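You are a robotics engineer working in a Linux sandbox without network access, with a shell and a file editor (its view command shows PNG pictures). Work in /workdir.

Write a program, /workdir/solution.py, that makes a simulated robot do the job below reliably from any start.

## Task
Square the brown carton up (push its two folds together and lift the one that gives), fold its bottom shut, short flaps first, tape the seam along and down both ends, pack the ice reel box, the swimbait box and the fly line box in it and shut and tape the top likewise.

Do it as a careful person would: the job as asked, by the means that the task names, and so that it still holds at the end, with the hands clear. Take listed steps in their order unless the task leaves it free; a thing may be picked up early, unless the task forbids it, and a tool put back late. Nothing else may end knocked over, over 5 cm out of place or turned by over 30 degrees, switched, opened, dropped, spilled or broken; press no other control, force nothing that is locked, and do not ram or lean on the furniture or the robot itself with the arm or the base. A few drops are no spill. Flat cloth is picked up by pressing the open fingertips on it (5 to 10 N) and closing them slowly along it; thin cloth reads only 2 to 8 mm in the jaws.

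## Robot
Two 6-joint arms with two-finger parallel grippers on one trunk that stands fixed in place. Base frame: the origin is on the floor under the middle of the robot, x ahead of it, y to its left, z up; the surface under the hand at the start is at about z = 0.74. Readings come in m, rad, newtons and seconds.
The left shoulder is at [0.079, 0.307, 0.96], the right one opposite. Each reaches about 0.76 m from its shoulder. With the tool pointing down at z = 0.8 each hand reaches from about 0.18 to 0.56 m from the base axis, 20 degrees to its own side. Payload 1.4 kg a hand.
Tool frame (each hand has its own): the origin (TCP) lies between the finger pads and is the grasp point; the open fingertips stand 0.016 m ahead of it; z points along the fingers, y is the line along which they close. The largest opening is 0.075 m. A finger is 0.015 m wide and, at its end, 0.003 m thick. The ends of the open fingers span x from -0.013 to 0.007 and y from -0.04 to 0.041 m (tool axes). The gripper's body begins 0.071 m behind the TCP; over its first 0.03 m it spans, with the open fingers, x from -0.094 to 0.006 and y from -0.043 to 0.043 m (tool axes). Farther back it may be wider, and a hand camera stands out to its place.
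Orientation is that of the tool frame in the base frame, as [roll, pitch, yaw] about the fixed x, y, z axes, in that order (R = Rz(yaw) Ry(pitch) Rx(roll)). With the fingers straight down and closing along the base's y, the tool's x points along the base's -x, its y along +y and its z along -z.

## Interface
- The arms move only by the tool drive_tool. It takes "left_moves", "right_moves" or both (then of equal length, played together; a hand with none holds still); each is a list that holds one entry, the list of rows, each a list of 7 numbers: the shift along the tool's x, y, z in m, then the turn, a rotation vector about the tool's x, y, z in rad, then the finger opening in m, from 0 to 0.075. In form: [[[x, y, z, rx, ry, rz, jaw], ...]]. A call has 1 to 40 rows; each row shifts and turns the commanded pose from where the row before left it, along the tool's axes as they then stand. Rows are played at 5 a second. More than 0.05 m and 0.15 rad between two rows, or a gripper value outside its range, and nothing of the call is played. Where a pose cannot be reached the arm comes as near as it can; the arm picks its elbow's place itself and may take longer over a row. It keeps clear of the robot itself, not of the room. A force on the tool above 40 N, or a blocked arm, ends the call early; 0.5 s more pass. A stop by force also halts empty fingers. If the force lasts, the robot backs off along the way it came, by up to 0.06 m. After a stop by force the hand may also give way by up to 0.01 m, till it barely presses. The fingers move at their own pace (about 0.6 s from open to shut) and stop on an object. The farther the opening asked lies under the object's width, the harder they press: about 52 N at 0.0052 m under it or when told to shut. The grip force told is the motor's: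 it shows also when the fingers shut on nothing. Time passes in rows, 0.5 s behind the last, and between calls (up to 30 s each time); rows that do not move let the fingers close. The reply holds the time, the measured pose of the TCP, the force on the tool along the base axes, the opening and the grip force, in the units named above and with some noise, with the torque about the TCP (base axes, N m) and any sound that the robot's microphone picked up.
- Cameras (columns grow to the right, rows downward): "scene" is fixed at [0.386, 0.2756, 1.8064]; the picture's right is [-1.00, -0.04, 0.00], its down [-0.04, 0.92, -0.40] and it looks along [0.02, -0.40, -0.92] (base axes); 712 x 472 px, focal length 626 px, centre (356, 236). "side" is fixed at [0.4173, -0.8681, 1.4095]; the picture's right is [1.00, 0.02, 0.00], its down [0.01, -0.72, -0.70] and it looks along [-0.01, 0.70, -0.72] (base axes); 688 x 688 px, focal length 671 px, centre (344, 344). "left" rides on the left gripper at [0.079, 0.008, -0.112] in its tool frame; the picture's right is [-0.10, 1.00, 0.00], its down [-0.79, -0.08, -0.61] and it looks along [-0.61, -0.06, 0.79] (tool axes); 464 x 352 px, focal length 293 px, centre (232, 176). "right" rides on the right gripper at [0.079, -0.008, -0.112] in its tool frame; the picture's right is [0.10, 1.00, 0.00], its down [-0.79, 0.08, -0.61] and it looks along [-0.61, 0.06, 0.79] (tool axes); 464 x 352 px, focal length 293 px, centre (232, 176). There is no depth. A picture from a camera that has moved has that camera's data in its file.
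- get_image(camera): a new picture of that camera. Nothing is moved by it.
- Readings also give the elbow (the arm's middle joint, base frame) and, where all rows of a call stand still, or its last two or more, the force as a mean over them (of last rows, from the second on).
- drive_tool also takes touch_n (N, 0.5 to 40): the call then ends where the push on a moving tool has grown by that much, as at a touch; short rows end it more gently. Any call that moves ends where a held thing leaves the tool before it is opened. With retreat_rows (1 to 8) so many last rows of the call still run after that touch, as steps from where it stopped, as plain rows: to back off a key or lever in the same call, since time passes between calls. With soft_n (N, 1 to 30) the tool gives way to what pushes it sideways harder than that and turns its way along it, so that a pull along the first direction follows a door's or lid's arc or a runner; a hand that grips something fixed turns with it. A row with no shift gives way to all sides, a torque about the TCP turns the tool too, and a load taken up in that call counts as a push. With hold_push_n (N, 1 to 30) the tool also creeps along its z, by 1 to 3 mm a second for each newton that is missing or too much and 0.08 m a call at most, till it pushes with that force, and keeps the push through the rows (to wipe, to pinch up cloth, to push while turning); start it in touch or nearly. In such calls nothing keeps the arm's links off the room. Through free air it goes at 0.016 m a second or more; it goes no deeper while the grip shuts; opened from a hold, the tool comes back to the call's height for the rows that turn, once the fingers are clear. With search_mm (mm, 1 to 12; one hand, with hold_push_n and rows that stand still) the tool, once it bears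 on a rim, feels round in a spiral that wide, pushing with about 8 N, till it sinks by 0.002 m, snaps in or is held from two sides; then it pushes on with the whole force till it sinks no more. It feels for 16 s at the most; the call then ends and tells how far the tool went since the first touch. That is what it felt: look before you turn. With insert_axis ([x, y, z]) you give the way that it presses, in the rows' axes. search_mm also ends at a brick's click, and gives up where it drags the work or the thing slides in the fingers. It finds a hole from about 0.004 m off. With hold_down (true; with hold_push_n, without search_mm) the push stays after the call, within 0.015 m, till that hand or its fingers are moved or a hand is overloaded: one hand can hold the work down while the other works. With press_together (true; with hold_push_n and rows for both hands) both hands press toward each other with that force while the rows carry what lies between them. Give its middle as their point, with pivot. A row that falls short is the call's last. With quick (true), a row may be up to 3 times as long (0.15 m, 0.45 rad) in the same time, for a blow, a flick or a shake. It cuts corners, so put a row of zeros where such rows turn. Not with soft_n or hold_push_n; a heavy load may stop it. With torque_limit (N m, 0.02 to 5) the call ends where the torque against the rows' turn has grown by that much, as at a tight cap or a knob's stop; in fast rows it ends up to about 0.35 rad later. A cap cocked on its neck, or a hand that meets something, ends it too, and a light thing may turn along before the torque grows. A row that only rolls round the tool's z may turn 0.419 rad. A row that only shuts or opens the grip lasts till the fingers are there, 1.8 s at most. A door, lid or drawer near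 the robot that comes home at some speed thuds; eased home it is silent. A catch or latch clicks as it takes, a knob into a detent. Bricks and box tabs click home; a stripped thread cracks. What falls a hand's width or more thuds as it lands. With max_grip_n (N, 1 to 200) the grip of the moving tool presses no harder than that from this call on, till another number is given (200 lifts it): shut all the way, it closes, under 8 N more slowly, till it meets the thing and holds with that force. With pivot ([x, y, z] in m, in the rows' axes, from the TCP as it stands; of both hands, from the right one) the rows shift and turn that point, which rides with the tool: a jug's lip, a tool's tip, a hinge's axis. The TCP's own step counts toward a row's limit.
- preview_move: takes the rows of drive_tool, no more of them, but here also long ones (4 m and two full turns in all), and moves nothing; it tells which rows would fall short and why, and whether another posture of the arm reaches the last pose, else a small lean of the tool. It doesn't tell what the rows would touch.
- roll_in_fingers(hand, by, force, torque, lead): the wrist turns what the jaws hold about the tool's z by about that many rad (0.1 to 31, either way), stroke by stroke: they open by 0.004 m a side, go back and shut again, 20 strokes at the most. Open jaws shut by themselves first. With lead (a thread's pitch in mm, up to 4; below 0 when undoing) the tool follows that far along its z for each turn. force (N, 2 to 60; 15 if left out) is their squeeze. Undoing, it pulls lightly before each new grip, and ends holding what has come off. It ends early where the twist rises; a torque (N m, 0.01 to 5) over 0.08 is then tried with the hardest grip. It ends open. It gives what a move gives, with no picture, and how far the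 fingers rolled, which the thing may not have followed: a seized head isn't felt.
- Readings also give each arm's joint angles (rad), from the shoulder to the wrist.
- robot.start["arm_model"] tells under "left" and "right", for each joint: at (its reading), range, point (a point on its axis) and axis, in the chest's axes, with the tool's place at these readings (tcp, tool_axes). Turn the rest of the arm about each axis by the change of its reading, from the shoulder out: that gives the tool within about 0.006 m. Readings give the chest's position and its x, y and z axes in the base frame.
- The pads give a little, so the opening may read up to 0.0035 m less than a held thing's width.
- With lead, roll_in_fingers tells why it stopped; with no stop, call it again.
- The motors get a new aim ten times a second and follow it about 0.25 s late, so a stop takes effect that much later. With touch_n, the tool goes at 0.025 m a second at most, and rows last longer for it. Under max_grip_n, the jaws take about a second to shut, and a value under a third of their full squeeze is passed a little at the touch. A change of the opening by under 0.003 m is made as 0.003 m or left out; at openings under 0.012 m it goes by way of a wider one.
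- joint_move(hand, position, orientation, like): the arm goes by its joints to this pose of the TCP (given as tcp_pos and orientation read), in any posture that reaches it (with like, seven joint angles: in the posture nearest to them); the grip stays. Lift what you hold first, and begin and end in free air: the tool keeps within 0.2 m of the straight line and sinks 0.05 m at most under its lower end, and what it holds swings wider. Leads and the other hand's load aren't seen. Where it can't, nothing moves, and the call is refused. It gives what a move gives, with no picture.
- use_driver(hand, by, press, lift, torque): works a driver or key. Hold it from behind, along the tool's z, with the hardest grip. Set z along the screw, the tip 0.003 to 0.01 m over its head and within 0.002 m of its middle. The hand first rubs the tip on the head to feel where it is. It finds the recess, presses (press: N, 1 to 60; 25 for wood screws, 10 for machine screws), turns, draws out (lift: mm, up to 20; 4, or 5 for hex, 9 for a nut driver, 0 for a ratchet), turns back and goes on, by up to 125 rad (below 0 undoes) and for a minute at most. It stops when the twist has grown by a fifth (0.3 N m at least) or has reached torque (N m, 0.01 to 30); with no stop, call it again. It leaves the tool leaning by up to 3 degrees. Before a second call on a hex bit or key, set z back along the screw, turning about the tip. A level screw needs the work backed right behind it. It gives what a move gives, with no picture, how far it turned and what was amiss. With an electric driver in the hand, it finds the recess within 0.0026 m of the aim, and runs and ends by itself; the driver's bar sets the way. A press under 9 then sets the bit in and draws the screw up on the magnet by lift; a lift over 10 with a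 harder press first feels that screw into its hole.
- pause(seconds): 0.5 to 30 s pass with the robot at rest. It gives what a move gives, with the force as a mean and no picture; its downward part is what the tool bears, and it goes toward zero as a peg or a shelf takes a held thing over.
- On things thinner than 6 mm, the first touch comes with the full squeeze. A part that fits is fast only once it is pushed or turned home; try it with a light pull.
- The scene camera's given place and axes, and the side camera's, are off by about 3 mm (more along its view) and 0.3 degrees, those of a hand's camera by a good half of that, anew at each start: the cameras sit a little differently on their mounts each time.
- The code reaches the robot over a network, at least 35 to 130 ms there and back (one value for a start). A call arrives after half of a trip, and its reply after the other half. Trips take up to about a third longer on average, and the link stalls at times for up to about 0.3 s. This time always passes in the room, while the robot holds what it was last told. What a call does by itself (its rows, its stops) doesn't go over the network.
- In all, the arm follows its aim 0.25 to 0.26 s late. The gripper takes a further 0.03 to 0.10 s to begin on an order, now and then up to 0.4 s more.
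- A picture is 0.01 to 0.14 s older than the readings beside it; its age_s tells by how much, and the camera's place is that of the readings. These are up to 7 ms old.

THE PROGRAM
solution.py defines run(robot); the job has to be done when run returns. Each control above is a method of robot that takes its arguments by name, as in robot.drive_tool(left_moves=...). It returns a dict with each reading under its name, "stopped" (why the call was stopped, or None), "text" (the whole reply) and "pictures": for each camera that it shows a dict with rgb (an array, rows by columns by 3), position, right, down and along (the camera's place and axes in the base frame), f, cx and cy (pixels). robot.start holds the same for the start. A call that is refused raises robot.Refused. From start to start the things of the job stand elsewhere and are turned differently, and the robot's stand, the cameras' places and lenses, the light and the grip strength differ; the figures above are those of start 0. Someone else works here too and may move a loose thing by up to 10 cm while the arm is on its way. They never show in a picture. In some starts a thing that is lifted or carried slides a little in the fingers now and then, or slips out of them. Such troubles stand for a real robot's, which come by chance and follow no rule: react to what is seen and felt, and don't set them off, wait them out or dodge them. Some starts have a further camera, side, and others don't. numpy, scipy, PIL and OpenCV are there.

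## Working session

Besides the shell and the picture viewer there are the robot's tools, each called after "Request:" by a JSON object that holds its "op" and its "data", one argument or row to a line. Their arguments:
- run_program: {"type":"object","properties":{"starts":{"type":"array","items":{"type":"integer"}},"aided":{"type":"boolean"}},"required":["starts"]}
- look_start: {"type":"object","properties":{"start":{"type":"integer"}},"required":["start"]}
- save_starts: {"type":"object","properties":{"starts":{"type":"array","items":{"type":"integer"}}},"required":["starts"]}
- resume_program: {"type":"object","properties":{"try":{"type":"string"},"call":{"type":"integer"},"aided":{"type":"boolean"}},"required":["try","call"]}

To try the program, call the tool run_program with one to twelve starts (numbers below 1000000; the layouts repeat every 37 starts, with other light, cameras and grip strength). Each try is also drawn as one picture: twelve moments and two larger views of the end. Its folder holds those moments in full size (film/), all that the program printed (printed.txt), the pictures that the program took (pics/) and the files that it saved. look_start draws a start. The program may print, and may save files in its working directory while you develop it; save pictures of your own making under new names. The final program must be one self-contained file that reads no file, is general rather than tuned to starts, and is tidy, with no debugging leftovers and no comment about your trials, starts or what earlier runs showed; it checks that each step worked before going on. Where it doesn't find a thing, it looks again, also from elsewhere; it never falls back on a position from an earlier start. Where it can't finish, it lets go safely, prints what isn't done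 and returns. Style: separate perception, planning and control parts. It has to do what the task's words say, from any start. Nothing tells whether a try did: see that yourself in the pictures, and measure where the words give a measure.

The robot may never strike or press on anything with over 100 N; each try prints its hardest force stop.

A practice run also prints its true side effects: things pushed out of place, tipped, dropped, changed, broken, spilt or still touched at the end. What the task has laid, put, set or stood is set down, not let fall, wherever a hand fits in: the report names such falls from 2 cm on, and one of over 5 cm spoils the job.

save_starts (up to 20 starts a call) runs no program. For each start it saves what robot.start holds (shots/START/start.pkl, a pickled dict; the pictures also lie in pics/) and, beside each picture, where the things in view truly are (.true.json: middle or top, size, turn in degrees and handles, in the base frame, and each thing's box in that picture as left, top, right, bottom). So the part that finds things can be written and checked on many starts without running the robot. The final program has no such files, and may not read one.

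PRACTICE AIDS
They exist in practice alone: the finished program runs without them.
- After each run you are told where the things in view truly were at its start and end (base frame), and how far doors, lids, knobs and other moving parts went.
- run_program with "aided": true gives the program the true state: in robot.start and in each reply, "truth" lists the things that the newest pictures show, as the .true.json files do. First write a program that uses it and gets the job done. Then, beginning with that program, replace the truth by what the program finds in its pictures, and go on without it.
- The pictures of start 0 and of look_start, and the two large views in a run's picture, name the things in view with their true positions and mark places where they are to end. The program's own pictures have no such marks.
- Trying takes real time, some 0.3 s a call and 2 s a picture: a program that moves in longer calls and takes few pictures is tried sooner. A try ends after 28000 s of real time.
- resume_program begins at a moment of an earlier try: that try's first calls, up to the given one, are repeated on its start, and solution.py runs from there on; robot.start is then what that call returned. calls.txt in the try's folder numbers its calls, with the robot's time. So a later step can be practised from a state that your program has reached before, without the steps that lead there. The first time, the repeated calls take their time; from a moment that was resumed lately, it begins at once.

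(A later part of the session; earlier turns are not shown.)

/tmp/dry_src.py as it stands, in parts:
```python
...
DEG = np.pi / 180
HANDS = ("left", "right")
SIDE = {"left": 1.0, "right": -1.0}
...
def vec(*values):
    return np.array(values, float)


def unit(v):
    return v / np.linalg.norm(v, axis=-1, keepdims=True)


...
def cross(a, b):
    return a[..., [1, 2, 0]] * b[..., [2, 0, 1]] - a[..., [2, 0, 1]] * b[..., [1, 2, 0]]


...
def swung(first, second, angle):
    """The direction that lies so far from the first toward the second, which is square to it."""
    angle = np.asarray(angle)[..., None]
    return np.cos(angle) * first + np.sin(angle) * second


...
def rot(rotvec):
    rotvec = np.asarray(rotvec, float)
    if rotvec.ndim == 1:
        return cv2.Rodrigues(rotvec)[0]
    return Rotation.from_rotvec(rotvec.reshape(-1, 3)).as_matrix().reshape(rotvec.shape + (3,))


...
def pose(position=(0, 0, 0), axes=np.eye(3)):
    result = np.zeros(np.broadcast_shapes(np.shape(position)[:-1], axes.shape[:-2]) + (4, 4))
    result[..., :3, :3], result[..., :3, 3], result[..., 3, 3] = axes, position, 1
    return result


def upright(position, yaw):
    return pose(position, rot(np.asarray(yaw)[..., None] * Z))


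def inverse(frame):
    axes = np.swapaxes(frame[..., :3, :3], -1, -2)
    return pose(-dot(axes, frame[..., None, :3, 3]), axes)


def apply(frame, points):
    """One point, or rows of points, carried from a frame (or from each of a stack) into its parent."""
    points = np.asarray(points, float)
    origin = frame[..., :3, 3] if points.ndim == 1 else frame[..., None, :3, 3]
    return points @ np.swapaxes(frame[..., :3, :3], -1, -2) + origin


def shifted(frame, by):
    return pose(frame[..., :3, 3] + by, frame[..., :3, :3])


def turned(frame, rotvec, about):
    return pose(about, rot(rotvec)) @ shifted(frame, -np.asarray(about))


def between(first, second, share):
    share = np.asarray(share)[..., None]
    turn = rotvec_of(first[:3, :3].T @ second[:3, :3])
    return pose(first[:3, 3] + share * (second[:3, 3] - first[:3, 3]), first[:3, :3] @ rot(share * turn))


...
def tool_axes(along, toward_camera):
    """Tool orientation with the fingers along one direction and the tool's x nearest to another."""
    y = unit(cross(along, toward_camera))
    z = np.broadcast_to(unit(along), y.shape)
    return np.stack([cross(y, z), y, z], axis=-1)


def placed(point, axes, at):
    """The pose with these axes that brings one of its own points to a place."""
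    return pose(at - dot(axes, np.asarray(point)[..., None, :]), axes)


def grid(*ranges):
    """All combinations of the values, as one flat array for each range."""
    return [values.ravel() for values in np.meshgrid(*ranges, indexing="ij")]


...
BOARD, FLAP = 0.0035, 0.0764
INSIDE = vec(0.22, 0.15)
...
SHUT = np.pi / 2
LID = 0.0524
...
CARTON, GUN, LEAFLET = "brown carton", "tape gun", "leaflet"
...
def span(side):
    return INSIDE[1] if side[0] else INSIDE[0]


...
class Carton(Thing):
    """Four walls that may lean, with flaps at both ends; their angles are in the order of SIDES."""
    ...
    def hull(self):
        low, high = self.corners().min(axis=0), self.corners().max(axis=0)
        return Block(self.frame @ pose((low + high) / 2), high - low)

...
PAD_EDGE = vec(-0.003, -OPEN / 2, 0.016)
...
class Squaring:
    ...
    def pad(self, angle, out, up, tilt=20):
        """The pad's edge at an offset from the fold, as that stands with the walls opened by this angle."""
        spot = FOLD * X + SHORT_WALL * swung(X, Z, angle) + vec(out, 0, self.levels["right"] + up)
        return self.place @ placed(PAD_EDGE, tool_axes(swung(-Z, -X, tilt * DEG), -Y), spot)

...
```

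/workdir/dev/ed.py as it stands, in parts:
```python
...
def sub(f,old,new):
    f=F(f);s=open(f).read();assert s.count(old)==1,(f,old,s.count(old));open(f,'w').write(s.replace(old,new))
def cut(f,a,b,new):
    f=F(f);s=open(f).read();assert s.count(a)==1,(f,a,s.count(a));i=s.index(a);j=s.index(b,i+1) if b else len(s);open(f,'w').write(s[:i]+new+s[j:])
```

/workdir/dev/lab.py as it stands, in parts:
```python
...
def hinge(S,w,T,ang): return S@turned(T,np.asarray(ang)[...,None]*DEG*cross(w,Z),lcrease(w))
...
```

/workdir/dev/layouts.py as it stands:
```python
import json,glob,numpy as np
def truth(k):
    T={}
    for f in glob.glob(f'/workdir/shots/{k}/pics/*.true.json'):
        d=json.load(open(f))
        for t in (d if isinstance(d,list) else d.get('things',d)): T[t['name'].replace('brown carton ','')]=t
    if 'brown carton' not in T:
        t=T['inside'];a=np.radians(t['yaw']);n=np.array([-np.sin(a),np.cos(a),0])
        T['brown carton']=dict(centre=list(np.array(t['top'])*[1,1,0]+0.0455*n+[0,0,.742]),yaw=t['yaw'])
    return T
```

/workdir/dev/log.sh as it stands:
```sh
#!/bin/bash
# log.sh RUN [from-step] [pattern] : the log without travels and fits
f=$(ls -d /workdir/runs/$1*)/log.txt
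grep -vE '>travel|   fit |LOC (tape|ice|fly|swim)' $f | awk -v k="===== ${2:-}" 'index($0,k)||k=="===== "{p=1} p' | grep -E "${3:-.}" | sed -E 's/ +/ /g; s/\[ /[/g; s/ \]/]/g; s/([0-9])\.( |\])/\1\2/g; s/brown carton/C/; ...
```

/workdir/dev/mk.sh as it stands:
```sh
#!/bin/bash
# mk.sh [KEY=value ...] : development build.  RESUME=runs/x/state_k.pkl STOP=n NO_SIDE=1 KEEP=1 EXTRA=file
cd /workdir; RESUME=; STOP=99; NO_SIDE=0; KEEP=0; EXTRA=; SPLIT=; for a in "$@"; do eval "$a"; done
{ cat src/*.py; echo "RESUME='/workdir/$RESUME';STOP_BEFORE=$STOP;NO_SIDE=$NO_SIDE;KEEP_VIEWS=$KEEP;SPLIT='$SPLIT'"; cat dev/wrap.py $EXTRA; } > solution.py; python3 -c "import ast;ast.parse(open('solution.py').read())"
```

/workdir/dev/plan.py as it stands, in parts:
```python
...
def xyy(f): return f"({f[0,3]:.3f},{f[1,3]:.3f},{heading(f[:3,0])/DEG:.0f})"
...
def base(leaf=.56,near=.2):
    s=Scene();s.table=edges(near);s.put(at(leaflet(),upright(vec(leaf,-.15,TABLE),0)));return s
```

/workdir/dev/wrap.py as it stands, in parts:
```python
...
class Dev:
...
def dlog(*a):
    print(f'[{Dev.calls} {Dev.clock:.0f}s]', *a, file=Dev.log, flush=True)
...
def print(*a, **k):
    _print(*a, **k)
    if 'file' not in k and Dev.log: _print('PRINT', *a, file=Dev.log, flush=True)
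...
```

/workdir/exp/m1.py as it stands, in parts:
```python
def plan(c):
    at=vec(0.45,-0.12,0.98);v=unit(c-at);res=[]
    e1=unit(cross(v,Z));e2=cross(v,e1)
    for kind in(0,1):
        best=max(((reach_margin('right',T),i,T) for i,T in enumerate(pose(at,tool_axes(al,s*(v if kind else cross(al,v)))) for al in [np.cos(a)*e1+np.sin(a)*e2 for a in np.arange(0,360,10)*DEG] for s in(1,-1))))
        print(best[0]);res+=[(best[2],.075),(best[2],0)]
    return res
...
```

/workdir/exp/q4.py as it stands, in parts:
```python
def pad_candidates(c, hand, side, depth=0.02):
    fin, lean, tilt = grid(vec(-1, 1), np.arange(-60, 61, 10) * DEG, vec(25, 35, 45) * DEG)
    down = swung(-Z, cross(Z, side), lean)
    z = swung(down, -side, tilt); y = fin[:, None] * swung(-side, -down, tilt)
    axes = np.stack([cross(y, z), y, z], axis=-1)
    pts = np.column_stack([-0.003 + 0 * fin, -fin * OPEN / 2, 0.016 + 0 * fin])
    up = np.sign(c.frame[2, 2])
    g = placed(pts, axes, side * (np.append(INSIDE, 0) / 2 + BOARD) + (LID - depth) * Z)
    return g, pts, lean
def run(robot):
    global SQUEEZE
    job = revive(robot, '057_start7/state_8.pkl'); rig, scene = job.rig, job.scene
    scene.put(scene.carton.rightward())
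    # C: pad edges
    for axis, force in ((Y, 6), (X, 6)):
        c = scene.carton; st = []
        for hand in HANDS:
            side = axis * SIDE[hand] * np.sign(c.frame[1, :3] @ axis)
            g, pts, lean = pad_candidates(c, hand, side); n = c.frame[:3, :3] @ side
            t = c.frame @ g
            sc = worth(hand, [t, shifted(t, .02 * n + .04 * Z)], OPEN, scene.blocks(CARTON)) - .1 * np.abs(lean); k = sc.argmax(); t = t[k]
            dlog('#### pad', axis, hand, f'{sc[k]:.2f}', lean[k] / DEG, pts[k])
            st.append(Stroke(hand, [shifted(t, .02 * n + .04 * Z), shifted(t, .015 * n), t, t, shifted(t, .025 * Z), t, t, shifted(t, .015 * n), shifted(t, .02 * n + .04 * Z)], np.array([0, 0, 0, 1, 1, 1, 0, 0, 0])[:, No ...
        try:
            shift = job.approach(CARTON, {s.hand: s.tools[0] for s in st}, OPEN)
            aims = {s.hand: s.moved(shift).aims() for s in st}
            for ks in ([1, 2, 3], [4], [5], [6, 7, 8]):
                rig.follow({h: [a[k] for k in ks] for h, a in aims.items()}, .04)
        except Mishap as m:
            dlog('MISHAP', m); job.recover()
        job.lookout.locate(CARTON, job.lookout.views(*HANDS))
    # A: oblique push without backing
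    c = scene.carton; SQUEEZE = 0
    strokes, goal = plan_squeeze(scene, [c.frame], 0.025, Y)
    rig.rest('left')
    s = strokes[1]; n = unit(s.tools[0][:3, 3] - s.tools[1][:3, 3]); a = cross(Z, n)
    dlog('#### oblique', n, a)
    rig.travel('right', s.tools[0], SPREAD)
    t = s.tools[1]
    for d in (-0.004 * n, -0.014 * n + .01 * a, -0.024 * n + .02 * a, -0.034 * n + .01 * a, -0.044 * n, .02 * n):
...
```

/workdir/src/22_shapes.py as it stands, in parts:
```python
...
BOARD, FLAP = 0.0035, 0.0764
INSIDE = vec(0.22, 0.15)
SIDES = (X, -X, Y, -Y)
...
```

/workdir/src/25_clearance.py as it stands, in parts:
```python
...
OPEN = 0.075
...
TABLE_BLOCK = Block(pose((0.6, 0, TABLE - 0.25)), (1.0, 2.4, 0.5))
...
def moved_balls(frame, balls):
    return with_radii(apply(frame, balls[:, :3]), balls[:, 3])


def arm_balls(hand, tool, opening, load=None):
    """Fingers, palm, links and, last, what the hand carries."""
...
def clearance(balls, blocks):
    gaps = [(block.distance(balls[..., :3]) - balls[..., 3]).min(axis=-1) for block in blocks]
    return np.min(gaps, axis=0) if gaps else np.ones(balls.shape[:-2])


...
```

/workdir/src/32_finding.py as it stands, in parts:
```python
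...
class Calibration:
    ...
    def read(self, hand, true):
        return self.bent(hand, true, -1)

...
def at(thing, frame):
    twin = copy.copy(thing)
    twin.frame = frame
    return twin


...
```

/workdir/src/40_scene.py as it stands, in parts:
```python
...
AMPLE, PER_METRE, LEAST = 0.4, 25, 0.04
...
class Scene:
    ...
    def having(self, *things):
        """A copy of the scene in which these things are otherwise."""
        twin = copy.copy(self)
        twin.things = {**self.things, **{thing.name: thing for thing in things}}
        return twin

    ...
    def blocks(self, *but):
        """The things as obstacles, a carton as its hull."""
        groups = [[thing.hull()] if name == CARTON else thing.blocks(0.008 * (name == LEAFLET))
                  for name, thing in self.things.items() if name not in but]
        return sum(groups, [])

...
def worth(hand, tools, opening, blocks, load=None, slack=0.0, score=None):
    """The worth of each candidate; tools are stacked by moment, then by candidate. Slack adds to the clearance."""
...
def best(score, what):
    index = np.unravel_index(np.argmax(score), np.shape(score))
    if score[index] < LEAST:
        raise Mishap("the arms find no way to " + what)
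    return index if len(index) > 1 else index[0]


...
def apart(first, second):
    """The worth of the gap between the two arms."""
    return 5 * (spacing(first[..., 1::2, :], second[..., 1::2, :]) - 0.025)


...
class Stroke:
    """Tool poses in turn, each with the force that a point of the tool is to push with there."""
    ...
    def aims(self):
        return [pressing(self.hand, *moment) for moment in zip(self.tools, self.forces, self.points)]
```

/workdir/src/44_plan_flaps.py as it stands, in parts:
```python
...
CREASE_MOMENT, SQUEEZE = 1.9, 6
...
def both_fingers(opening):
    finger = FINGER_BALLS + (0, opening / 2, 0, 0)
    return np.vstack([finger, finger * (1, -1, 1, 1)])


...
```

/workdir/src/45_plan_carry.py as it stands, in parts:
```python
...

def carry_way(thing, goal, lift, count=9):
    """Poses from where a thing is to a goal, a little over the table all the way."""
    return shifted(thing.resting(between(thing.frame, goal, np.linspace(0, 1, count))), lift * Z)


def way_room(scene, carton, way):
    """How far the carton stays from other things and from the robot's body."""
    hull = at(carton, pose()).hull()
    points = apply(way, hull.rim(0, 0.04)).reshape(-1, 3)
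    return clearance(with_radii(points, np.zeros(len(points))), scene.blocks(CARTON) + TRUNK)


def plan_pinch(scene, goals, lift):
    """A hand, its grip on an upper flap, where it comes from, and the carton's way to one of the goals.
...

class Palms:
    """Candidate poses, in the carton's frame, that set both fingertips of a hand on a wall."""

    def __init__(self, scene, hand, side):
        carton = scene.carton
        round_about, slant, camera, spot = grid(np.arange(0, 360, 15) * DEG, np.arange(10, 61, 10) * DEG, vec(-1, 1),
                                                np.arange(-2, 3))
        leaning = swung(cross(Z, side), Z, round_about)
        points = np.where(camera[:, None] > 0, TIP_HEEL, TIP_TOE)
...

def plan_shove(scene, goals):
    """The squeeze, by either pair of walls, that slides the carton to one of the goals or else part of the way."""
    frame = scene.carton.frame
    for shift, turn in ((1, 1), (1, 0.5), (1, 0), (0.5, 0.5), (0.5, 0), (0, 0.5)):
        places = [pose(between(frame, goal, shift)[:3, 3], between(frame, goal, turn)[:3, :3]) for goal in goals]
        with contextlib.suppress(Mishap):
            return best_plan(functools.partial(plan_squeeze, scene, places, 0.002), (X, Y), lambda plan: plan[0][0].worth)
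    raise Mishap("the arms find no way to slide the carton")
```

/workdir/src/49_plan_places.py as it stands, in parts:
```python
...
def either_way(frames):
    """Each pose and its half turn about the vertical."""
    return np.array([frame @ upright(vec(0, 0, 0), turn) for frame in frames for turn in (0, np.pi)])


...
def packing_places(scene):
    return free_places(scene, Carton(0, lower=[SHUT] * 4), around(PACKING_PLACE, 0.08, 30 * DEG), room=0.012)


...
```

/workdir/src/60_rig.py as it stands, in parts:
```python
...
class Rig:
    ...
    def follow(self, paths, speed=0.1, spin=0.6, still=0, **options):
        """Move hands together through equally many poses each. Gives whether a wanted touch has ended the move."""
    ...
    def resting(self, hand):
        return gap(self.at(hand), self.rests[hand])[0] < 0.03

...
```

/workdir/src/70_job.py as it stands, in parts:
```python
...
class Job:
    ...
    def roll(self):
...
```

```bash
cd /workdir
cat dev/plan.py dev/ed.py; sed -n 1,60p dev/st16.py; python3 - <<'EOF'
exec(open('/workdir/dev/ed.py').read())
cut('45','class Palms:','def plan_shove',r'''class Pads:
    """Candidate poses, in the carton's frame, that set a pad of the open hand on a wall, the other finger beyond its edge."""

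    def __init__(self, scene, hand, side):
        carton = scene.carton
        round_about, tilt, finger, spot = grid(np.arange(0, 360, 10) * DEG, vec(25, 35, 45) * DEG, vec(-1, 1), np.arange(9))
        inward = swung(cross(Z, side), Z, round_about)
        along, closing = swung(inward, -side, tilt), finger[:, None] * swung(-side, -inward, tilt)
        points = PAD_EDGE * np.where(finger[:, None] > 0, 1, (1, -1, 1))
        offsets = (spot[:, None] // 3 - 1) * (span(side) / 2 - 0.02) * cross(Z, side) + (spot[:, None] % 3 - 1) * 0.028 * Z
        grips = placed(points, tool_axes(along, cross(closing, along)), side * (np.append(INSIDE, 0) / 2 + BOARD) + offsets)
        hovers = shifted(grips, 0.02 * (side - inward))
        self.hand, self.side, self.blocks = hand, side, scene.blocks(CARTON) + [TABLE_BLOCK]
        room = clearance(moved_balls(shifted(grips, 0.007 * side), both_fingers(OPEN)), [at(carton, pose()).hull()])
        score = worth(hand, [carton.frame @ hovers], OPEN, self.blocks + [carton.hull()], score=np.where(room > 0.004, AMPLE, 0))
        self.grips, self.hovers, self.points, self.spots, self.score = (
            part[score > LEAST] for part in (grips, hovers, points, spot, score - tilt / 50))

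    def worths(self, way):
        """The worth of each candidate for carrying the carton along a way and letting it go."""
        tools = np.concatenate([way[1::2, None] @ shifted(self.grips, -0.008 * self.side), [way[-1] @ self.hovers]])
        return worth(self.hand, tools, OPEN, self.blocks, score=self.score)

    def stroke(self, index, way, score):
        """Come to the wall, press, carry, ease off and leave."""
        grip, hover = self.grips[index], self.hovers[index]
        beside = shifted(grip, 0.012 * self.side)
        tools = [*way[0] @ [hover, beside, grip], *way @ grip, *way[-1] @ [grip, beside, hover]]
        forces = np.pad(-SQUEEZE * way[:, :3, :3] @ self.side, ((3, 3), (0, 0)))
        return Stroke(self.hand, tools, forces, self.points[index], score)


def plan_squeeze(scene, goals, lift, axis=X):
    """Strokes in which both hands take the carton between them by two walls and carry it to one of the goals.

    A hold that stays high is preferred, for the carton hangs from it as from a hinge.
    """
    carton, plans = scene.carton, []
    pair = [Pads(scene, hand, axis * SIDE[hand] * np.sign(carton.frame[1, :3] @ axis)) for hand in HANDS]
    for rank, goal in enumerate(goals if all(len(pads.grips) for pads in pair) else ()):
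        way = np.concatenate([carton.frame[None], carry_way(carton, goal, lift), goal[None]])
        room, scores = PER_METRE * way_room(scene, carton, way[2:]), [pads.worths(way) for pads in pair]
        for left, right in ((spot, spot + 6 - 6 * (spot // 3)) for spot in range(9)):
            facing = [np.where(pads.spots == spot, score, 0) for pads, spot, score in zip(pair, (left, right), scores)]
            picks = [score.argmax() for score in facing]
            height = apply(way, apply(pair[0].grips[picks[0]], pair[0].points[picks[0]]))[:, 2] - way[:, 2, 3]
            plans.append((min(room, *map(np.max, facing)) - 0.002 * rank - HANG * (0.05 - height.mean()), way, picks, left))
    score, way, picks, spot = plans[best(vec(0, *[plan[0] for plan in plans]), "take the carton between them") - 1]
    return [pads.stroke(index, way, score) for pads, index in zip(pair, picks)], way[-1]


HANG = 0


''')
EOF
cat > dev/st17.py <<'EOF'
exec(open('/workdir/dev/plan.py').read())
import sys, time
sc = base()
def inv(x, y, yaw, att):
    c = Carton(0, lower=[SHUT] * 4); c.frame = c.resting(upright(vec(x, y, 0), yaw * DEG) @ pose(axes=att)); return c
def show(name, c, goals, axis=X):
    try:
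        st, g = plan_squeeze(sc.having(c), goals, 0.008, axis)
        d = [(s.tools[3][:3, 2].round(1), s.tools[-4][:3, 2].round(1)) for s in st]
        P = apply(inverse(c.frame) @ st[0].tools[2], st[0].points[0])
        print(name, f'{st[0].worth:.2f}', '->', xyy(g), 'P', P.round(3), *d[0], *d[1])
    except Mishap: print(name, '-')
for x, y, yaw in ((.425, -.19, -45), (.38, -.1, -55), (.39, -.05, -90), (.34, 0, -90), (.44, 0, -90)):
    c = inv(x, y, yaw, rot(np.pi * X))
    for s in (1, -1):
        goals = [inv(gx, gy, gyaw, rot(s * SHUT * X)).frame for gx in (.34, .39, .44) for gy, gyaw in ((y, yaw), (-.1, -70), (-.05, -90))]
        show(f'first {x} {y} {yaw} open end {goals[0][:3,2].round(1)}', c, goals)
for x, y, yaw in ((.38, -.1, -70), (.39, -.05, -90), (.34, 0, -90), (.44, 0, -90)):
    for s in (1, -1):
        c = inv(x, y, yaw, rot(s * SHUT * X))
        goals = [inv(gx, gy, gyaw, np.eye(3)).frame for gx in (.33, .39, .44) for gy, gyaw in ((y, yaw), (.05, -60), (0, -90))]
        show(f'second {x} {y} {yaw} open end {c.frame[:3,2].round(1)}', c, goals)
EOF
python3 dev/st17.py
```

```text
import sys,glob,time,pickle,json
sys.path[:0]=['/workdir/dev']
exec(''.join(open(f).read() for f in sorted(glob.glob('/workdir/src/[1-4]*.py'))))
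np.set_printoptions(precision=3,suppress=True,linewidth=200)
from layouts import truth
LEAF=pickle.load(open('/workdir/dev/leaf.pkl','rb'))
def edges(near,left=.38): return np.array([[-1,0,near],[0,1,-left],[1,0,-1.],[0,-1,-.8]])
def xyy(f): return f"({f[0,3]:.3f},{f[1,3]:.3f},{heading(f[:3,0])/DEG:.0f})"
def standing(x,y,psi,top=0,upper=(0,0,0,0)):
    c=Carton(0,vec(*upper)*DEG,[SHUT*top]*4);c.frame=c.resting(upright(vec(x,y,0),psi*DEG));return c
def base(leaf=.56,near=.2):
    s=Scene();s.table=edges(near);s.put(at(leaflet(),upright(vec(leaf,-.15,TABLE),0)));return s
import os;os.chdir('/workdir')
import glob
def F(f): return glob.glob('src/'+f+'*')[0] if f[0].isdigit() else f
def sub(f,old,new):
    f=F(f);s=open(f).read();assert s.count(old)==1,(f,old,s.count(old));open(f,'w').write(s.replace(old,new))
def cut(f,a,b,new):
    f=F(f);s=open(f).read();assert s.count(a)==1,(f,a,s.count(a));i=s.index(a);j=s.index(b,i+1) if b else len(s);open(f,'w').write(s[:i]+new+s[j:])
exec(open('/workdir/dev/plan.py').read())
def lie(x,y,psi):
    c=Carton(0,lower=[SHUT]*4); c.frame=c.resting(upright(vec(x,y,0),psi*DEG)@pose(axes=rot(SHUT*X))); return c
print(lie(.39,-.05,-90).frame[:3,2])
for g in [(.39,-.05,-90),(.43,-.05,-90),(.43,-.1,-100),(.39,-.1,-80),(.43,-.1,-70),(.43,0,-70),(.33,-.06,-46)]:
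    s=base(.6); c=lie(*g); s.put(c); print(g,end=' ')
    for nm,goals in (('P',packing_places(s)[:30:6]),('T',taping_places(s)[:30:6]),('U',free_places(s,Carton(0,lower=[SHUT]*4),around(upright(vec(.36,-.05,TABLE),g[2]*DEG),.06,30*DEG))[::15])):
        goals=[c.resting(k) for k in either_way(goals)]
        try: p=plan_pinch(s,goals,.02); print('|',nm,f'pinch {p[0]:.2f}',p[1],xyy(p[4][-1]),end=' ')
        except Mishap: print('|',nm,'pinch ---',end=' ')
        try: st,goal=plan_squeeze(s,goals[::2],.015); print(f'sq {st[0].worth:.2f}',xyy(goal),end=' ')
        except Mishap: print('sq ---',end=' ')
    print()
first 0.425 -0.19 -45 open end [-0.7 -0.7  0. ] 0.07 -> (0.340,-0.050,-90) P [-0.114  0.055 -0.028] [ 0.9 -0.1 -0.4] [-0.4 -0.7 -0.6] [ 0.3  0.9 -0.3] [-0.3  0.4 -0.9]
first 0.425 -0.19 -45 open end [0.7 0.7 0. ] -
first 0.38 -0.1 -55 open end [-0.8 -0.6  0. ] 0.07 -> (0.340,-0.050,-90) P [-0.114  0.055 -0.028] [ 0.9 -0.2 -0.4] [-0.4 -0.7 -0.6] [ 0.5  0.9 -0.2] [-0.2  0.4 -0.9]
first 0.38 -0.1 -55 open end [0.8 0.6 0. ] -
first 0.39 -0.05 -90 open end [-1. -0.  0.] -
first 0.39 -0.05 -90 open end [1. 0. 0.] -
first 0.34 0 -90 open end [-1. -0.  0.] -
first 0.34 0 -90 open end [1. 0. 0.] -
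first 0.44 0 -90 open end [-1. -0.  0.] 0.17 -> (0.340,0.000,-90) P [-0.114  0.055 -0.   ] [ 0.6 -0.7 -0.4] [-0.4 -0.7 -0.6] [ 0.6  0.7 -0.4] [-0.4  0.7 -0.6]
first 0.44 0 -90 open end [1. 0. 0.] -
second 0.38 -0.1 -70 open end [-0.9 -0.3  0. ] -
second 0.38 -0.1 -70 open end [0.9 0.3 0. ] -
second 0.39 -0.05 -90 open end [-1. -0.  0.] -
second 0.39 -0.05 -90 open end [1. 0. 0.] -
second 0.34 0 -90 open end [-1. -0.  0.] -
second 0.34 0 -90 open end [1. 0. 0.] 0.12 -> (0.440,0.000,-90) P [-0.114 -0.055 -0.   ] [-0.4 -0.7 -0.6] [ 0.6 -0.7 -0.4] [-0.4  0.7 -0.6] [ 0.6  0.7 -0.4]
second 0.44 0 -90 open end [-1. -0.  0.] -
second 0.44 0 -90 open end [1. 0. 0.] -
```

```bash
cd /workdir && python3 - <<'EOF'
s=open('exp/q4.py').read()
s=s[:s.index('    # A: oblique')]
s=s.replace("def pad_candidates(c, hand, side, depth=0.02):","def pad_candidates(c, hand, side, off, depth=0.02):").replace("+ (LID - depth) * Z)","+ (LID - depth) * Z + off * X)")
s=s.replace("for axis, force in ((Y, 6), (X, 6)):","for axis, force, off in ((Y, 6, -.035), (Y, 6, -.07), (Y, 3.5, -.07), (Y, 11, -.07)):").replace("pad_candidates(c, hand, side);","pad_candidates(c, hand, side, off);").replace("dlog('#### pad', axis,","dlog('#### pad', force, off,")
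s=s.replace("rig.follow({h: [a[k] for k in ks] for h, a in aims.items()}, .04)","rig.follow({h: [a[k] for k in ks] for h, a in aims.items()}, .04); dlog('tilt', [Dev.truth[n]['centre'][2] for n in ('left wall', 'right wall')])")
open('exp/q5.py','w').write(s)
EOF
dev/mk.sh EXTRA=exp/q5.py
```

```text
(no output)
```

Request:
{"op": "resume_program", "data": {
  "try": "055_start7",
  "call": 367,
  "aided": true
}}

```text
start 7: the program ran to its end; ended at 731 s after 56 calls; force stops 0; side effects: none; picture: runs/067_start7/film.png
truly, at the start (base frame, m): ice reel box middle [0.281, 0.12, 0.76], turned 81.0 degrees; brown carton inside top [0.281, -0.25, 0.818], turned -47.0 degrees; swimbait box middle [0.391, 0.06, 0.755], turned -91.0 degrees; fly line box middle [0.483, 0.015, 0.757], turned 31.0 degrees; brown carton back wall middle [0.416, -0.329, 0.751], turned to 178.0 degrees (shut 90.0, open 0.0); brown carton back bottom flap middle [0.351, -0.39, 0.751], turned to 0.0 degrees (shut 90.0, open 0.0); brown carton right wall middle [0.44, -0.355, 0.744], turned to 2.0 degrees (shut 90.0, open 0.0); brown carton right bottom flap middle [0.378, -0.413, 0.744], turned to -0.0 degrees (shut 90.0, open 0.0); brown carton back top flap middle [0.481, -0.268, 0.751], turned to 0.0 degrees (shut 90.0, open 0.0); brown carton front bottom flap middle [0.249, -0.28, 0.742], turned to 0.0 degrees (shut 90.0, open 0.0); brown carton left wall middle [0.29, -0.194, 0.748], turned to 2.0 degrees (shut 90.0, open 0.0); brown carton right top flap middle [0.502, -0.296, 0.744], turned to -0.0 degrees (shut 90.0, open 0.0); brown carton left bottom flap middle [0.228, -0.252, 0.748], turned to 0.0 degrees (shut 90.0, open 0.0); brown carton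 front top flap middle [0.378, -0.159, 0.742], turned to 0.0 degrees (shut 90.0, open 0.0); brown carton left top flap middle [0.352, -0.136, 0.748], turned to 0.0 degrees (shut 90.0, open 0.0); red tape gun middle [0.364, -0.596, 0.769], turned 10.0 degrees
truly, at the end (base frame, m): brown carton middle [0.453, -0.115, 0.866], turned 146.0 degrees; ice reel box middle [0.322, 0.246, 0.76], turned -158.0 degrees; brown carton inside top [0.41, -0.178, 0.911], turned 146.0 degrees; swimbait box middle [0.447, 0.243, 0.755], turned -92.0 degrees; fly line box middle [0.546, 0.218, 0.757], turned 91.0 degrees; brown carton right bottom flap middle [0.345, -0.137, 0.913], turned to 90.0 degrees (shut 90.0, open 0.0); brown carton back bottom flap middle [0.383, -0.207, 0.917], turned to 90.3 degrees (shut 90.0, open 0.0); brown carton front bottom flap middle [0.432, -0.146, 0.917], turned to 90.3 degrees (shut 90.0, open 0.0); brown carton right wall middle [0.314, -0.114, 0.866], turned to 87.4 degrees (shut 90.0, open 0.0); brown carton back wall middle [0.362, -0.239, 0.866], turned to 92.6 degrees (shut 90.0, open 0.0); brown carton left bottom flap middle [0.47, -0.216, 0.913], turned to 90.1 degrees (shut 90.0, open 0.0); brown carton right top flap middle [0.315, -0.114, 0.782], turned to 0.0 degrees (shut 90.0, open 0.0); brown carton front top flap middle [0.453, -0.115, 0.778], turned to 0.4 degrees (shut 90.0, open 0.0); brown carton back top flap middle [0.362, -0.238, 0.778], turned to 0.1 degrees (shut 90.0, open 0.0); brown carton left wall middle [0.5, -0.239, 0.866], turned to 87.4 degrees (shut 90.0, open 0.0); brown carton left top flap middle [0.5, -0.239, 0.782], turned to -0.0 degrees (shut 90.0, open 0.0)
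truly, parts that move: brown carton back wall turns from 90 (shut) to 0 (open) degrees: 178 at the start, 92.6 to 178 on the way, 92.6 at the end; brown carton back bottom flap turns from 90 (shut) to 0 (open) degrees: 0 at the start, 0 to 90.3 on the way, 90.3 at the end; brown carton right wall turns from 90 (shut) to 0 (open) degrees: 2 at the start, 2 to 87.4 on the way, 87.4 at the end; brown carton right bottom flap turns from 90 (shut) to 0 (open) degrees: -0 at the start, -0 to 90 on the way, 90 at the end; brown carton back top flap turns from 90 (shut) to 0 (open) degrees: 0 at the start, 0 to 0.5 on the way, 0.1 at the end; brown carton front bottom flap turns from 90 (shut) to 0 (open) degrees: 0 at the start, 0 to 90.3 on the way, 90.3 at the end; brown carton left wall turns from 90 (shut) to 0 (open) degrees: 2 at the start, 2 to 87.4 on the way, 87.4 at the end; brown carton right top flap turns from 90 (shut) to 0 (open) degrees: -0 at the start, -0 to -0 on the way, 0 at the end
```

```bash
cd /workdir && W=200 dev/log.sh 067 | grep -vE "LOC|axes" | sed -E 's/ b 90.* @/ @/' | awk '/####/{print;n=0;next}{n++; if(n==3||n==4)print}'
```

```text
[0 678s] #### pad 6 -.035 left 0.35 -29.999999999999996 [-.003 .037 .016]
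[0 678s] #### pad 6 -.035 right 0.40 0.0 [-.003 -.037 .016]
[8 690s] run:2830 | l[.391 -.098 .947] e[12 13 -9] 4.1d F[4 5 0] g75 | r[.345 -.193 0.96] e[-11 -7 -9] 3.7d F[-4 -4 -1] g75 f0:bw-5 w87 @.453,-.112,.886 y146 t89
[8 690s] tilt [.887, .889]
[14 694s] #### pad 6 -0.07 left 0.35 -29.999999999999996 [-.003 .037 .016]
[14 694s] #### pad 6 -0.07 right 0.40 0.0 [-.003 -.037 .016]
[22 702s] run:2830 | l[.362 -.079 .948] e[11 13 -8] 4.0d F[3 4 -2] g75 | r[.316 -.175 0.96] e[-12 -7 -10] 3.6d F[-3 -4 -1] g75 f0:bw-4 w87 @.450,-.110,.879 y146 t90
[22 702s] tilt [.866, .894]
[28 706s] #### pad 3.5 -0.07 left 0.35 -29.999999999999996 [-.003 .037 .016]
[28 706s] #### pad 3.5 -0.07 right 0.40 0.0 [-.003 -.037 .016]
[36 714s] run:2830 | l[.364 -.081 .947] e[8 7 -6] 1.9d F[2 2 -2] g75 f1:fbf+3 | r[.317 -.178 .961] e[-6 -5 -4] 1.6d F[-1 -2 -1] g75 f0:bw-4 w87 @.450,-.112,.879 y146 t89
[36 714s] tilt [.866, .895]
[42 718s] #### pad 11 -0.07 left 0.35 -29.999999999999996 [-.003 .037 .016]
[42 718s] #### pad 11 -0.07 right 0.40 0.0 [-.003 -.037 .016]
[50 726s] run:2830 | l[0.36 -.084 .947] e[21 21 -15] 7.7d F[5 8 -2] g75 | r[.316 -.177 .961] e[-21 -15 -17] 7.2d F[-6 -8 -2] g75 f0:bw-5 w87 @.451,-.114,.883 y146 t89
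[50 726s] tilt [.879, .892]
```

```bash
cd /workdir
python3 - <<'EOF'
exec(open('/workdir/dev/ed.py').read())
cut('45','class Pads:','def plan_shove',r'''class Pads:
    """Candidate poses, in the carton's frame, that set a pad of the open hand on a wall near its edge.

    The other finger stands beyond that edge. A roll of the carton is about the wall's normal.
    """

    def __init__(self, scene, hand, side, spot, roll):
        round_about, tilt, finger = grid(np.arange(0, 360, 10) * DEG, np.arange(25, 51, 5) * DEG, vec(-1, 1))
        inward = swung(cross(Z, side), Z, round_about)
        along, closing = swung(inward, -side, tilt), finger[:, None] * swung(-side, -inward, tilt)
        self.hand, self.side, self.roll, self.blocks = hand, side, roll, scene.blocks(CARTON) + [TABLE_BLOCK]
        self.spot = spot + side * (np.append(INSIDE, 0) / 2 + BOARD)
        self.points = PAD_EDGE * np.where(finger[:, None] > 0, 1, (1, -1, 1))
        self.grips = placed(self.points, tool_axes(along, cross(closing, along)), self.spot)
        self.backs = 0.02 * (side - inward)
        fingers = moved_balls(self.tools(np.array([pose()] * 3), np.linspace(0, 1, 3), 0.007), both_fingers(OPEN))
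        fits = clearance(fingers, [at(scene.carton, pose()).hull()]).min(axis=0) > 0.004
        hovers = scene.carton.frame @ shifted(self.grips, self.backs)
        self.score = worth(hand, [hovers], OPEN, self.blocks + [scene.carton.hull()], score=AMPLE * fits) - tilt / 50

    def tools(self, way, shares, off=0.0, index=slice(None)):
        """The carton hangs from the pads as from a stiff hinge, so they turn with it only amid a roll."""
        slips = np.interp(shares, (0, 0.15, 0.65, 1), (0, 0.15, 0.15, 0.5))
        return np.array([frame @ turned(shifted(self.grips[index], off * self.side), -slip * self.roll, self.spot)
                         for frame, slip in zip(way, slips)])

    def worths(self, way):
        """The worth of each candidate for carrying the carton along a way and letting it go."""
        shares = np.linspace(0, 1, len(way))
        tools = np.concatenate([self.tools(way[::2], shares[::2], -0.01), self.tools(way[-1:], [1], self.backs)])
        return worth(self.hand, tools, OPEN, self.blocks, score=self.score)

    def stroke(self, index, way, score):
        """Come to the wall, press, carry, ease off and leave."""
        carrying = self.tools(way, np.clip(np.linspace(-1, len(way) - 2, len(way)) / (len(way) - 3), 0, 1), 0, index)
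        coming, leaving = ([self.tools([frame], [share], off, index)[0] for off in (0, 0.012, 0.02)]
                           for frame, share in ((way[0], 0), (way[-1], 1)))
        forces = np.pad(-SQUEEZE * way[:, :3, :3] @ self.side, ((3, 3), (0, 0)))
        return Stroke(self.hand, [*coming[::-1], *carrying, *leaving], forces, self.points[index], score)


''')
EOF
echo
```

```text
(no output)
```

```bash
cd /workdir && python3 - <<'EOF'
exec(open('/workdir/dev/ed.py').read())
cut('45','class Pads:','def plan_shove',r'''class Pads:
    """Candidate poses that set a pad of the open hand on a wall, so near its edge that the other finger is beyond it.

    The carton hangs between two pads as from a stiff hinge. They take it by the corner that stays uppermost
    in a roll, and turn with it only till it would tip by itself.
    """

    SHARES = np.clip(np.arange(-1, 10) / 8, 0, 1)

    def __init__(self, scene, hand, side, up):
        carton = scene.carton
        round_about, tilt, finger = grid(np.arange(0, 360, 10) * DEG, np.arange(25, 51, 5) * DEG, vec(-1, 1))
        inward = swung(cross(Z, side), Z, round_about)
        along, closing = swung(inward, -side, tilt), finger[:, None] * swung(-side, -inward, tilt)
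        spot = np.sign(np.round(carton.frame[2, :3] + up)) * (OUTSIDE / 2 - 0.021) + side * OUTSIDE / 2
        slips = np.interp(self.SHARES, (0, 0.1, 0.65, 1), (0, 0.1, 0.1, 0.45)) * SHUT
        self.hand, self.side, self.blocks = hand, side, scene.blocks(CARTON) + [TABLE_BLOCK]
        self.points = PAD_EDGE * np.where(finger[:, None] > 0, 1, (1, -1, 1))
        grips = placed(self.points, tool_axes(along, cross(closing, along)), spot)
        self.grips = np.array([turned(grips, slip * cross(carton.frame[2, :3], up), spot) for slip in slips])
        self.besides = shifted(self.grips[[0, -1]], 0.012 * side)
        self.hovers = self.besides @ pose(-0.03 * Z)
        fits = clearance(moved_balls(self.besides, both_fingers(OPEN)), [at(carton, pose()).hull()]).min(axis=0) > 0.007
        self.score = worth(hand, [carton.frame @ self.hovers[0]], OPEN, self.blocks + [carton.hull()], score=AMPLE * fits)

    def worths(self, way):
        """The worth of each candidate for carrying the carton along a way and letting it go."""
        tools = [*(way[:, None] @ shifted(self.grips, -0.012 * self.side))[1::2], way[-1] @ self.hovers[1]]
        return worth(self.hand, tools, OPEN, self.blocks, score=self.score)

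    def stroke(self, way, scores):
        """Come to the wall, press, carry, ease off and leave."""
        k = scores.argmax()
        coming, leaving = ([way[end] @ poses[end, k] for poses in (self.hovers, self.besides, self.grips)] for end in (0, -1))
        forces = np.pad(-SQUEEZE * way[:, :3, :3] @ self.side, ((3, 3), (0, 0)))
        return Stroke(self.hand, [*coming, *way @ self.grips[:, k], *leaving[::-1]], forces, self.points[k], scores[k])


def plan_squeeze(scene, goals, lift, axis=X):
    """Strokes in which both hands take the carton between them by two walls and carry it to one of the goals."""
    carton, plans = scene.carton, [(0, None, None)]
    pair = [Pads(scene, hand, axis * SIDE[hand] * np.sign(carton.frame[1, :3] @ axis), goals[0][2, :3]) for hand in HANDS]
    for rank, goal in enumerate(goals):
        way = np.concatenate([carton.frame[None], carry_way(carton, goal, lift), goal[None]])
        strokes = [pads.stroke(way, pads.worths(way)) for pads in pair]
        between_arms = apart(*[arm_balls(stroke.hand, stroke.tools, OPEN) for stroke in strokes]).min()
        room = min(PER_METRE * way_room(scene, carton, way[2:]), between_arms, *[stroke.worth for stroke in strokes])
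        plans.append((room - 0.002 * rank, strokes, goal))
    return plans[best([plan[0] for plan in plans], "take the carton between them")]


''')
cut('45','def carry_way','def way_room','''def carry_way(thing, goal, lift):
    """Poses from where a thing is to a goal, a little over the table all the way. It rolls about a level axis."""
    shares, tipping = np.linspace(0, 1, 9), cross(goal[2, :3], thing.frame[2, :3])
    roll = unit(tipping + 1e-9) * np.arccos(np.clip(goal[2, :3] @ thing.frame[2, :3], -1, 1))
    way = between(thing.frame, goal @ pose(axes=rot(-roll)), shares) @ pose(axes=rot(shares[:, None] * roll))
    return shifted(thing.resting(way), lift * Z)


''')
sub('22','INSIDE = vec(0.22, 0.15)','INSIDE, OUTSIDE = vec(0.22, 0.15), vec(0.227, 0.157, 0.101)')
sub('40','if score[index] < LEAST','if np.asarray(score)[index] < LEAST')
s=open('dev/st17.py').read()
s=s.replace("st, g = plan_squeeze","w, st, g = plan_squeeze").replace("{st[0].worth:.2f}","{w:.2f}").replace("'P', P.round(3), ","")
open('dev/st17.py','w').write(s)
EOF
time python3 dev/st17.py
```

```text
first 0.425 -0.19 -45 open end [-0.7 -0.7  0. ] -
first 0.425 -0.19 -45 open end [0.7 0.7 0. ] -
first 0.38 -0.1 -55 open end [-0.8 -0.6  0. ] 0.28 -> (0.340,-0.050,-90) [ 0.8 -0.4 -0.5] [-0.1 -0.8 -0.6] [ 0.3  0.8 -0.4] [ 0.2  0.5 -0.9]
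first 0.38 -0.1 -55 open end [0.8 0.6 0. ] 0.13 -> (0.340,-0.100,-55) [ 0.1 -0.8 -0.6] [ 0.6 -0.4 -0.7] [ 0.   0.7 -0.7] [ 0.3  0.9 -0.1]
first 0.39 -0.05 -90 open end [-1. -0.  0.] 0.20 -> (0.340,-0.050,-90) [ 0.5 -0.6 -0.6] [-0.1 -0.6 -0.8] [ 0.6  0.5 -0.7] [-0.1  0.5 -0.9]
first 0.39 -0.05 -90 open end [1. 0. 0.] 0.27 -> (0.340,-0.100,-70) [-0.  -0.6 -0.8] [ 0.8 -0.3 -0.5] [ 0.1  0.6 -0.8] [ 0.4  0.8 -0.4]
first 0.34 0 -90 open end [-1. -0.  0.] 0.27 -> (0.340,0.000,-90) [ 0.6 -0.5 -0.7] [-0.1 -0.5 -0.9] [ 0.6  0.5 -0.7] [-0.1  0.5 -0.9]
first 0.34 0 -90 open end [1. 0. 0.] 0.30 -> (0.340,-0.100,-70) [-0.  -0.5 -0.9] [ 0.8 -0.2 -0.6] [-0.   0.6 -0.8] [ 0.3  0.8 -0.5]
first 0.44 0 -90 open end [-1. -0.  0.] 0.32 -> (0.340,0.000,-90) [ 0.4 -0.8 -0.5] [-0.1 -0.8 -0.6] [ 0.4  0.8 -0.5] [-0.1  0.8 -0.6]
first 0.44 0 -90 open end [1. 0. 0.] 0.22 -> (0.390,0.000,-90) [ 0.  -0.8 -0.6] [ 0.5 -0.8 -0.4] [-0.   0.8 -0.6] [ 0.5  0.8 -0.4]
second 0.38 -0.1 -70 open end [-0.9 -0.3  0. ] -
second 0.38 -0.1 -70 open end [0.9 0.3 0. ] 0.10 -> (0.440,0.000,-90) [ 0.3 -0.7 -0.6] [ 0.5 -0.8 -0.4] [-0.   0.5 -0.9] [ 0.7  0.5 -0.4]
second 0.39 -0.05 -90 open end [-1. -0.  0.] -
second 0.39 -0.05 -90 open end [1. 0. 0.] 0.23 -> (0.440,-0.050,-90) [ 0.  -0.6 -0.8] [ 0.6 -0.6 -0.5] [-0.   0.8 -0.6] [ 0.5  0.8 -0.4]
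second 0.34 0 -90 open end [-1. -0.  0.] -
second 0.34 0 -90 open end [1. 0. 0.] 0.21 -> (0.440,0.000,-90) [ 0.  -0.8 -0.6] [ 0.5 -0.8 -0.4] [-0.   0.8 -0.6] [ 0.5  0.8 -0.4]
second 0.44 0 -90 open end [-1. -0.  0.] -
second 0.44 0 -90 open end [1. 0. 0.] -
real	0m3.168s
user	0m3.200s
sys	0m0.079s
```

```bash
cd /workdir && cat > dev/st18.py <<'EOF'
exec(open('/workdir/dev/plan.py').read())
sc = base()
def inv(x, y, yaw, att):
    c = Carton(0, lower=[SHUT] * 4); c.frame = c.resting(upright(vec(x, y, 0), yaw * DEG) @ pose(axes=att)); return c
def sq(c, goals, lift, axis):
    try: return plan_squeeze(sc.having(c), goals, lift, axis)[0]
    except Mishap: return 0
S = [(x, y, yaw) for x in (.36, .40) for y, yaw in ((-.12, -60), (-.08, -60), (-.08, -75), (-.04, -75), (-.04, -90))]
L = [(x, y, yaw) for x in (.40, .43) for y, yaw in ((-.1, -100), (-.06, -95), (-.06, -105), (-.1, -90))]
print('pinch L->packing')
for l in L:
    c = inv(*l, rot(SHUT * X)); s = sc.having(c)
    try: p = plan_pinch(s, [c.resting(k) for k in either_way(packing_places(s)[:30:6])], .02); print(l, f'{p[0]:.2f}', p[1], xyy(p[4][-1]))
    except Mishap: print(l, '-')
print('shove from T / roll to L')
for s in S:
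    c = inv(*s, rot(np.pi * X))
    print(s, ' '.join(f"{max(sq(inv(*t, rot(np.pi * X)), [c.frame], .002, a) for a in (X, Y)):.2f}" for t in ((.425, -.19, -45), (.41, -.175, -35), (.39, -.15, -45), (.45, -.2, -50))), '|',
          ' '.join(f"{sq(c, [inv(*l, rot(SHUT * X)).frame], .008, X):.2f}" for l in L))
EOF
time python3 dev/st18.py
```

```text
pinch L->packing
(0.4, -0.1, -100) -
(0.4, -0.06, -95) -
(0.4, -0.06, -105) -
(0.4, -0.1, -90) -
(0.43, -0.1, -100) -
(0.43, -0.06, -95) -
(0.43, -0.06, -105) -
(0.43, -0.1, -90) -
shove from T / roll to L
(0.36, -0.12, -60) 0.00 0.05 0.08 0.00 | 0.25 0.28 0.16 0.29 0.16 0.25 0.07 0.28
(0.36, -0.08, -60) 0.00 0.00 0.07 0.00 | 0.22 0.25 0.16 0.26 0.16 0.23 0.10 0.25
(0.36, -0.08, -75) 0.00 0.00 0.07 0.00 | 0.27 0.30 0.19 0.25 0.22 0.28 0.19 0.25
(0.36, -0.04, -75) 0.00 0.00 0.07 0.00 | 0.25 0.28 0.19 0.25 0.21 0.25 0.19 0.24
(0.36, -0.04, -90) 0.00 0.00 0.07 0.00 | 0.07 0.07 0.18 0.07 0.07 0.07 0.12 0.07
(0.4, -0.12, -60) 0.00 0.00 0.07 0.00 | 0.29 0.29 0.19 0.29 0.24 0.29 0.19 0.28
(0.4, -0.08, -60) 0.00 0.00 0.07 0.00 | 0.30 0.31 0.19 0.31 0.24 0.30 0.19 0.29
(0.4, -0.08, -75) 0.00 0.00 0.07 0.00 | 0.27 0.30 0.19 0.27 0.24 0.28 0.19 0.27
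(0.4, -0.04, -75) 0.00 0.00 0.07 0.00 | 0.25 0.29 0.19 0.27 0.22 0.25 0.19 0.27
(0.4, -0.04, -90) 0.00 0.00 0.07 0.00 | 0.25 0.25 0.22 0.25 0.24 0.25 0.22 0.23
real	0m12.578s
user	0m12.185s
sys	0m0.256s
```

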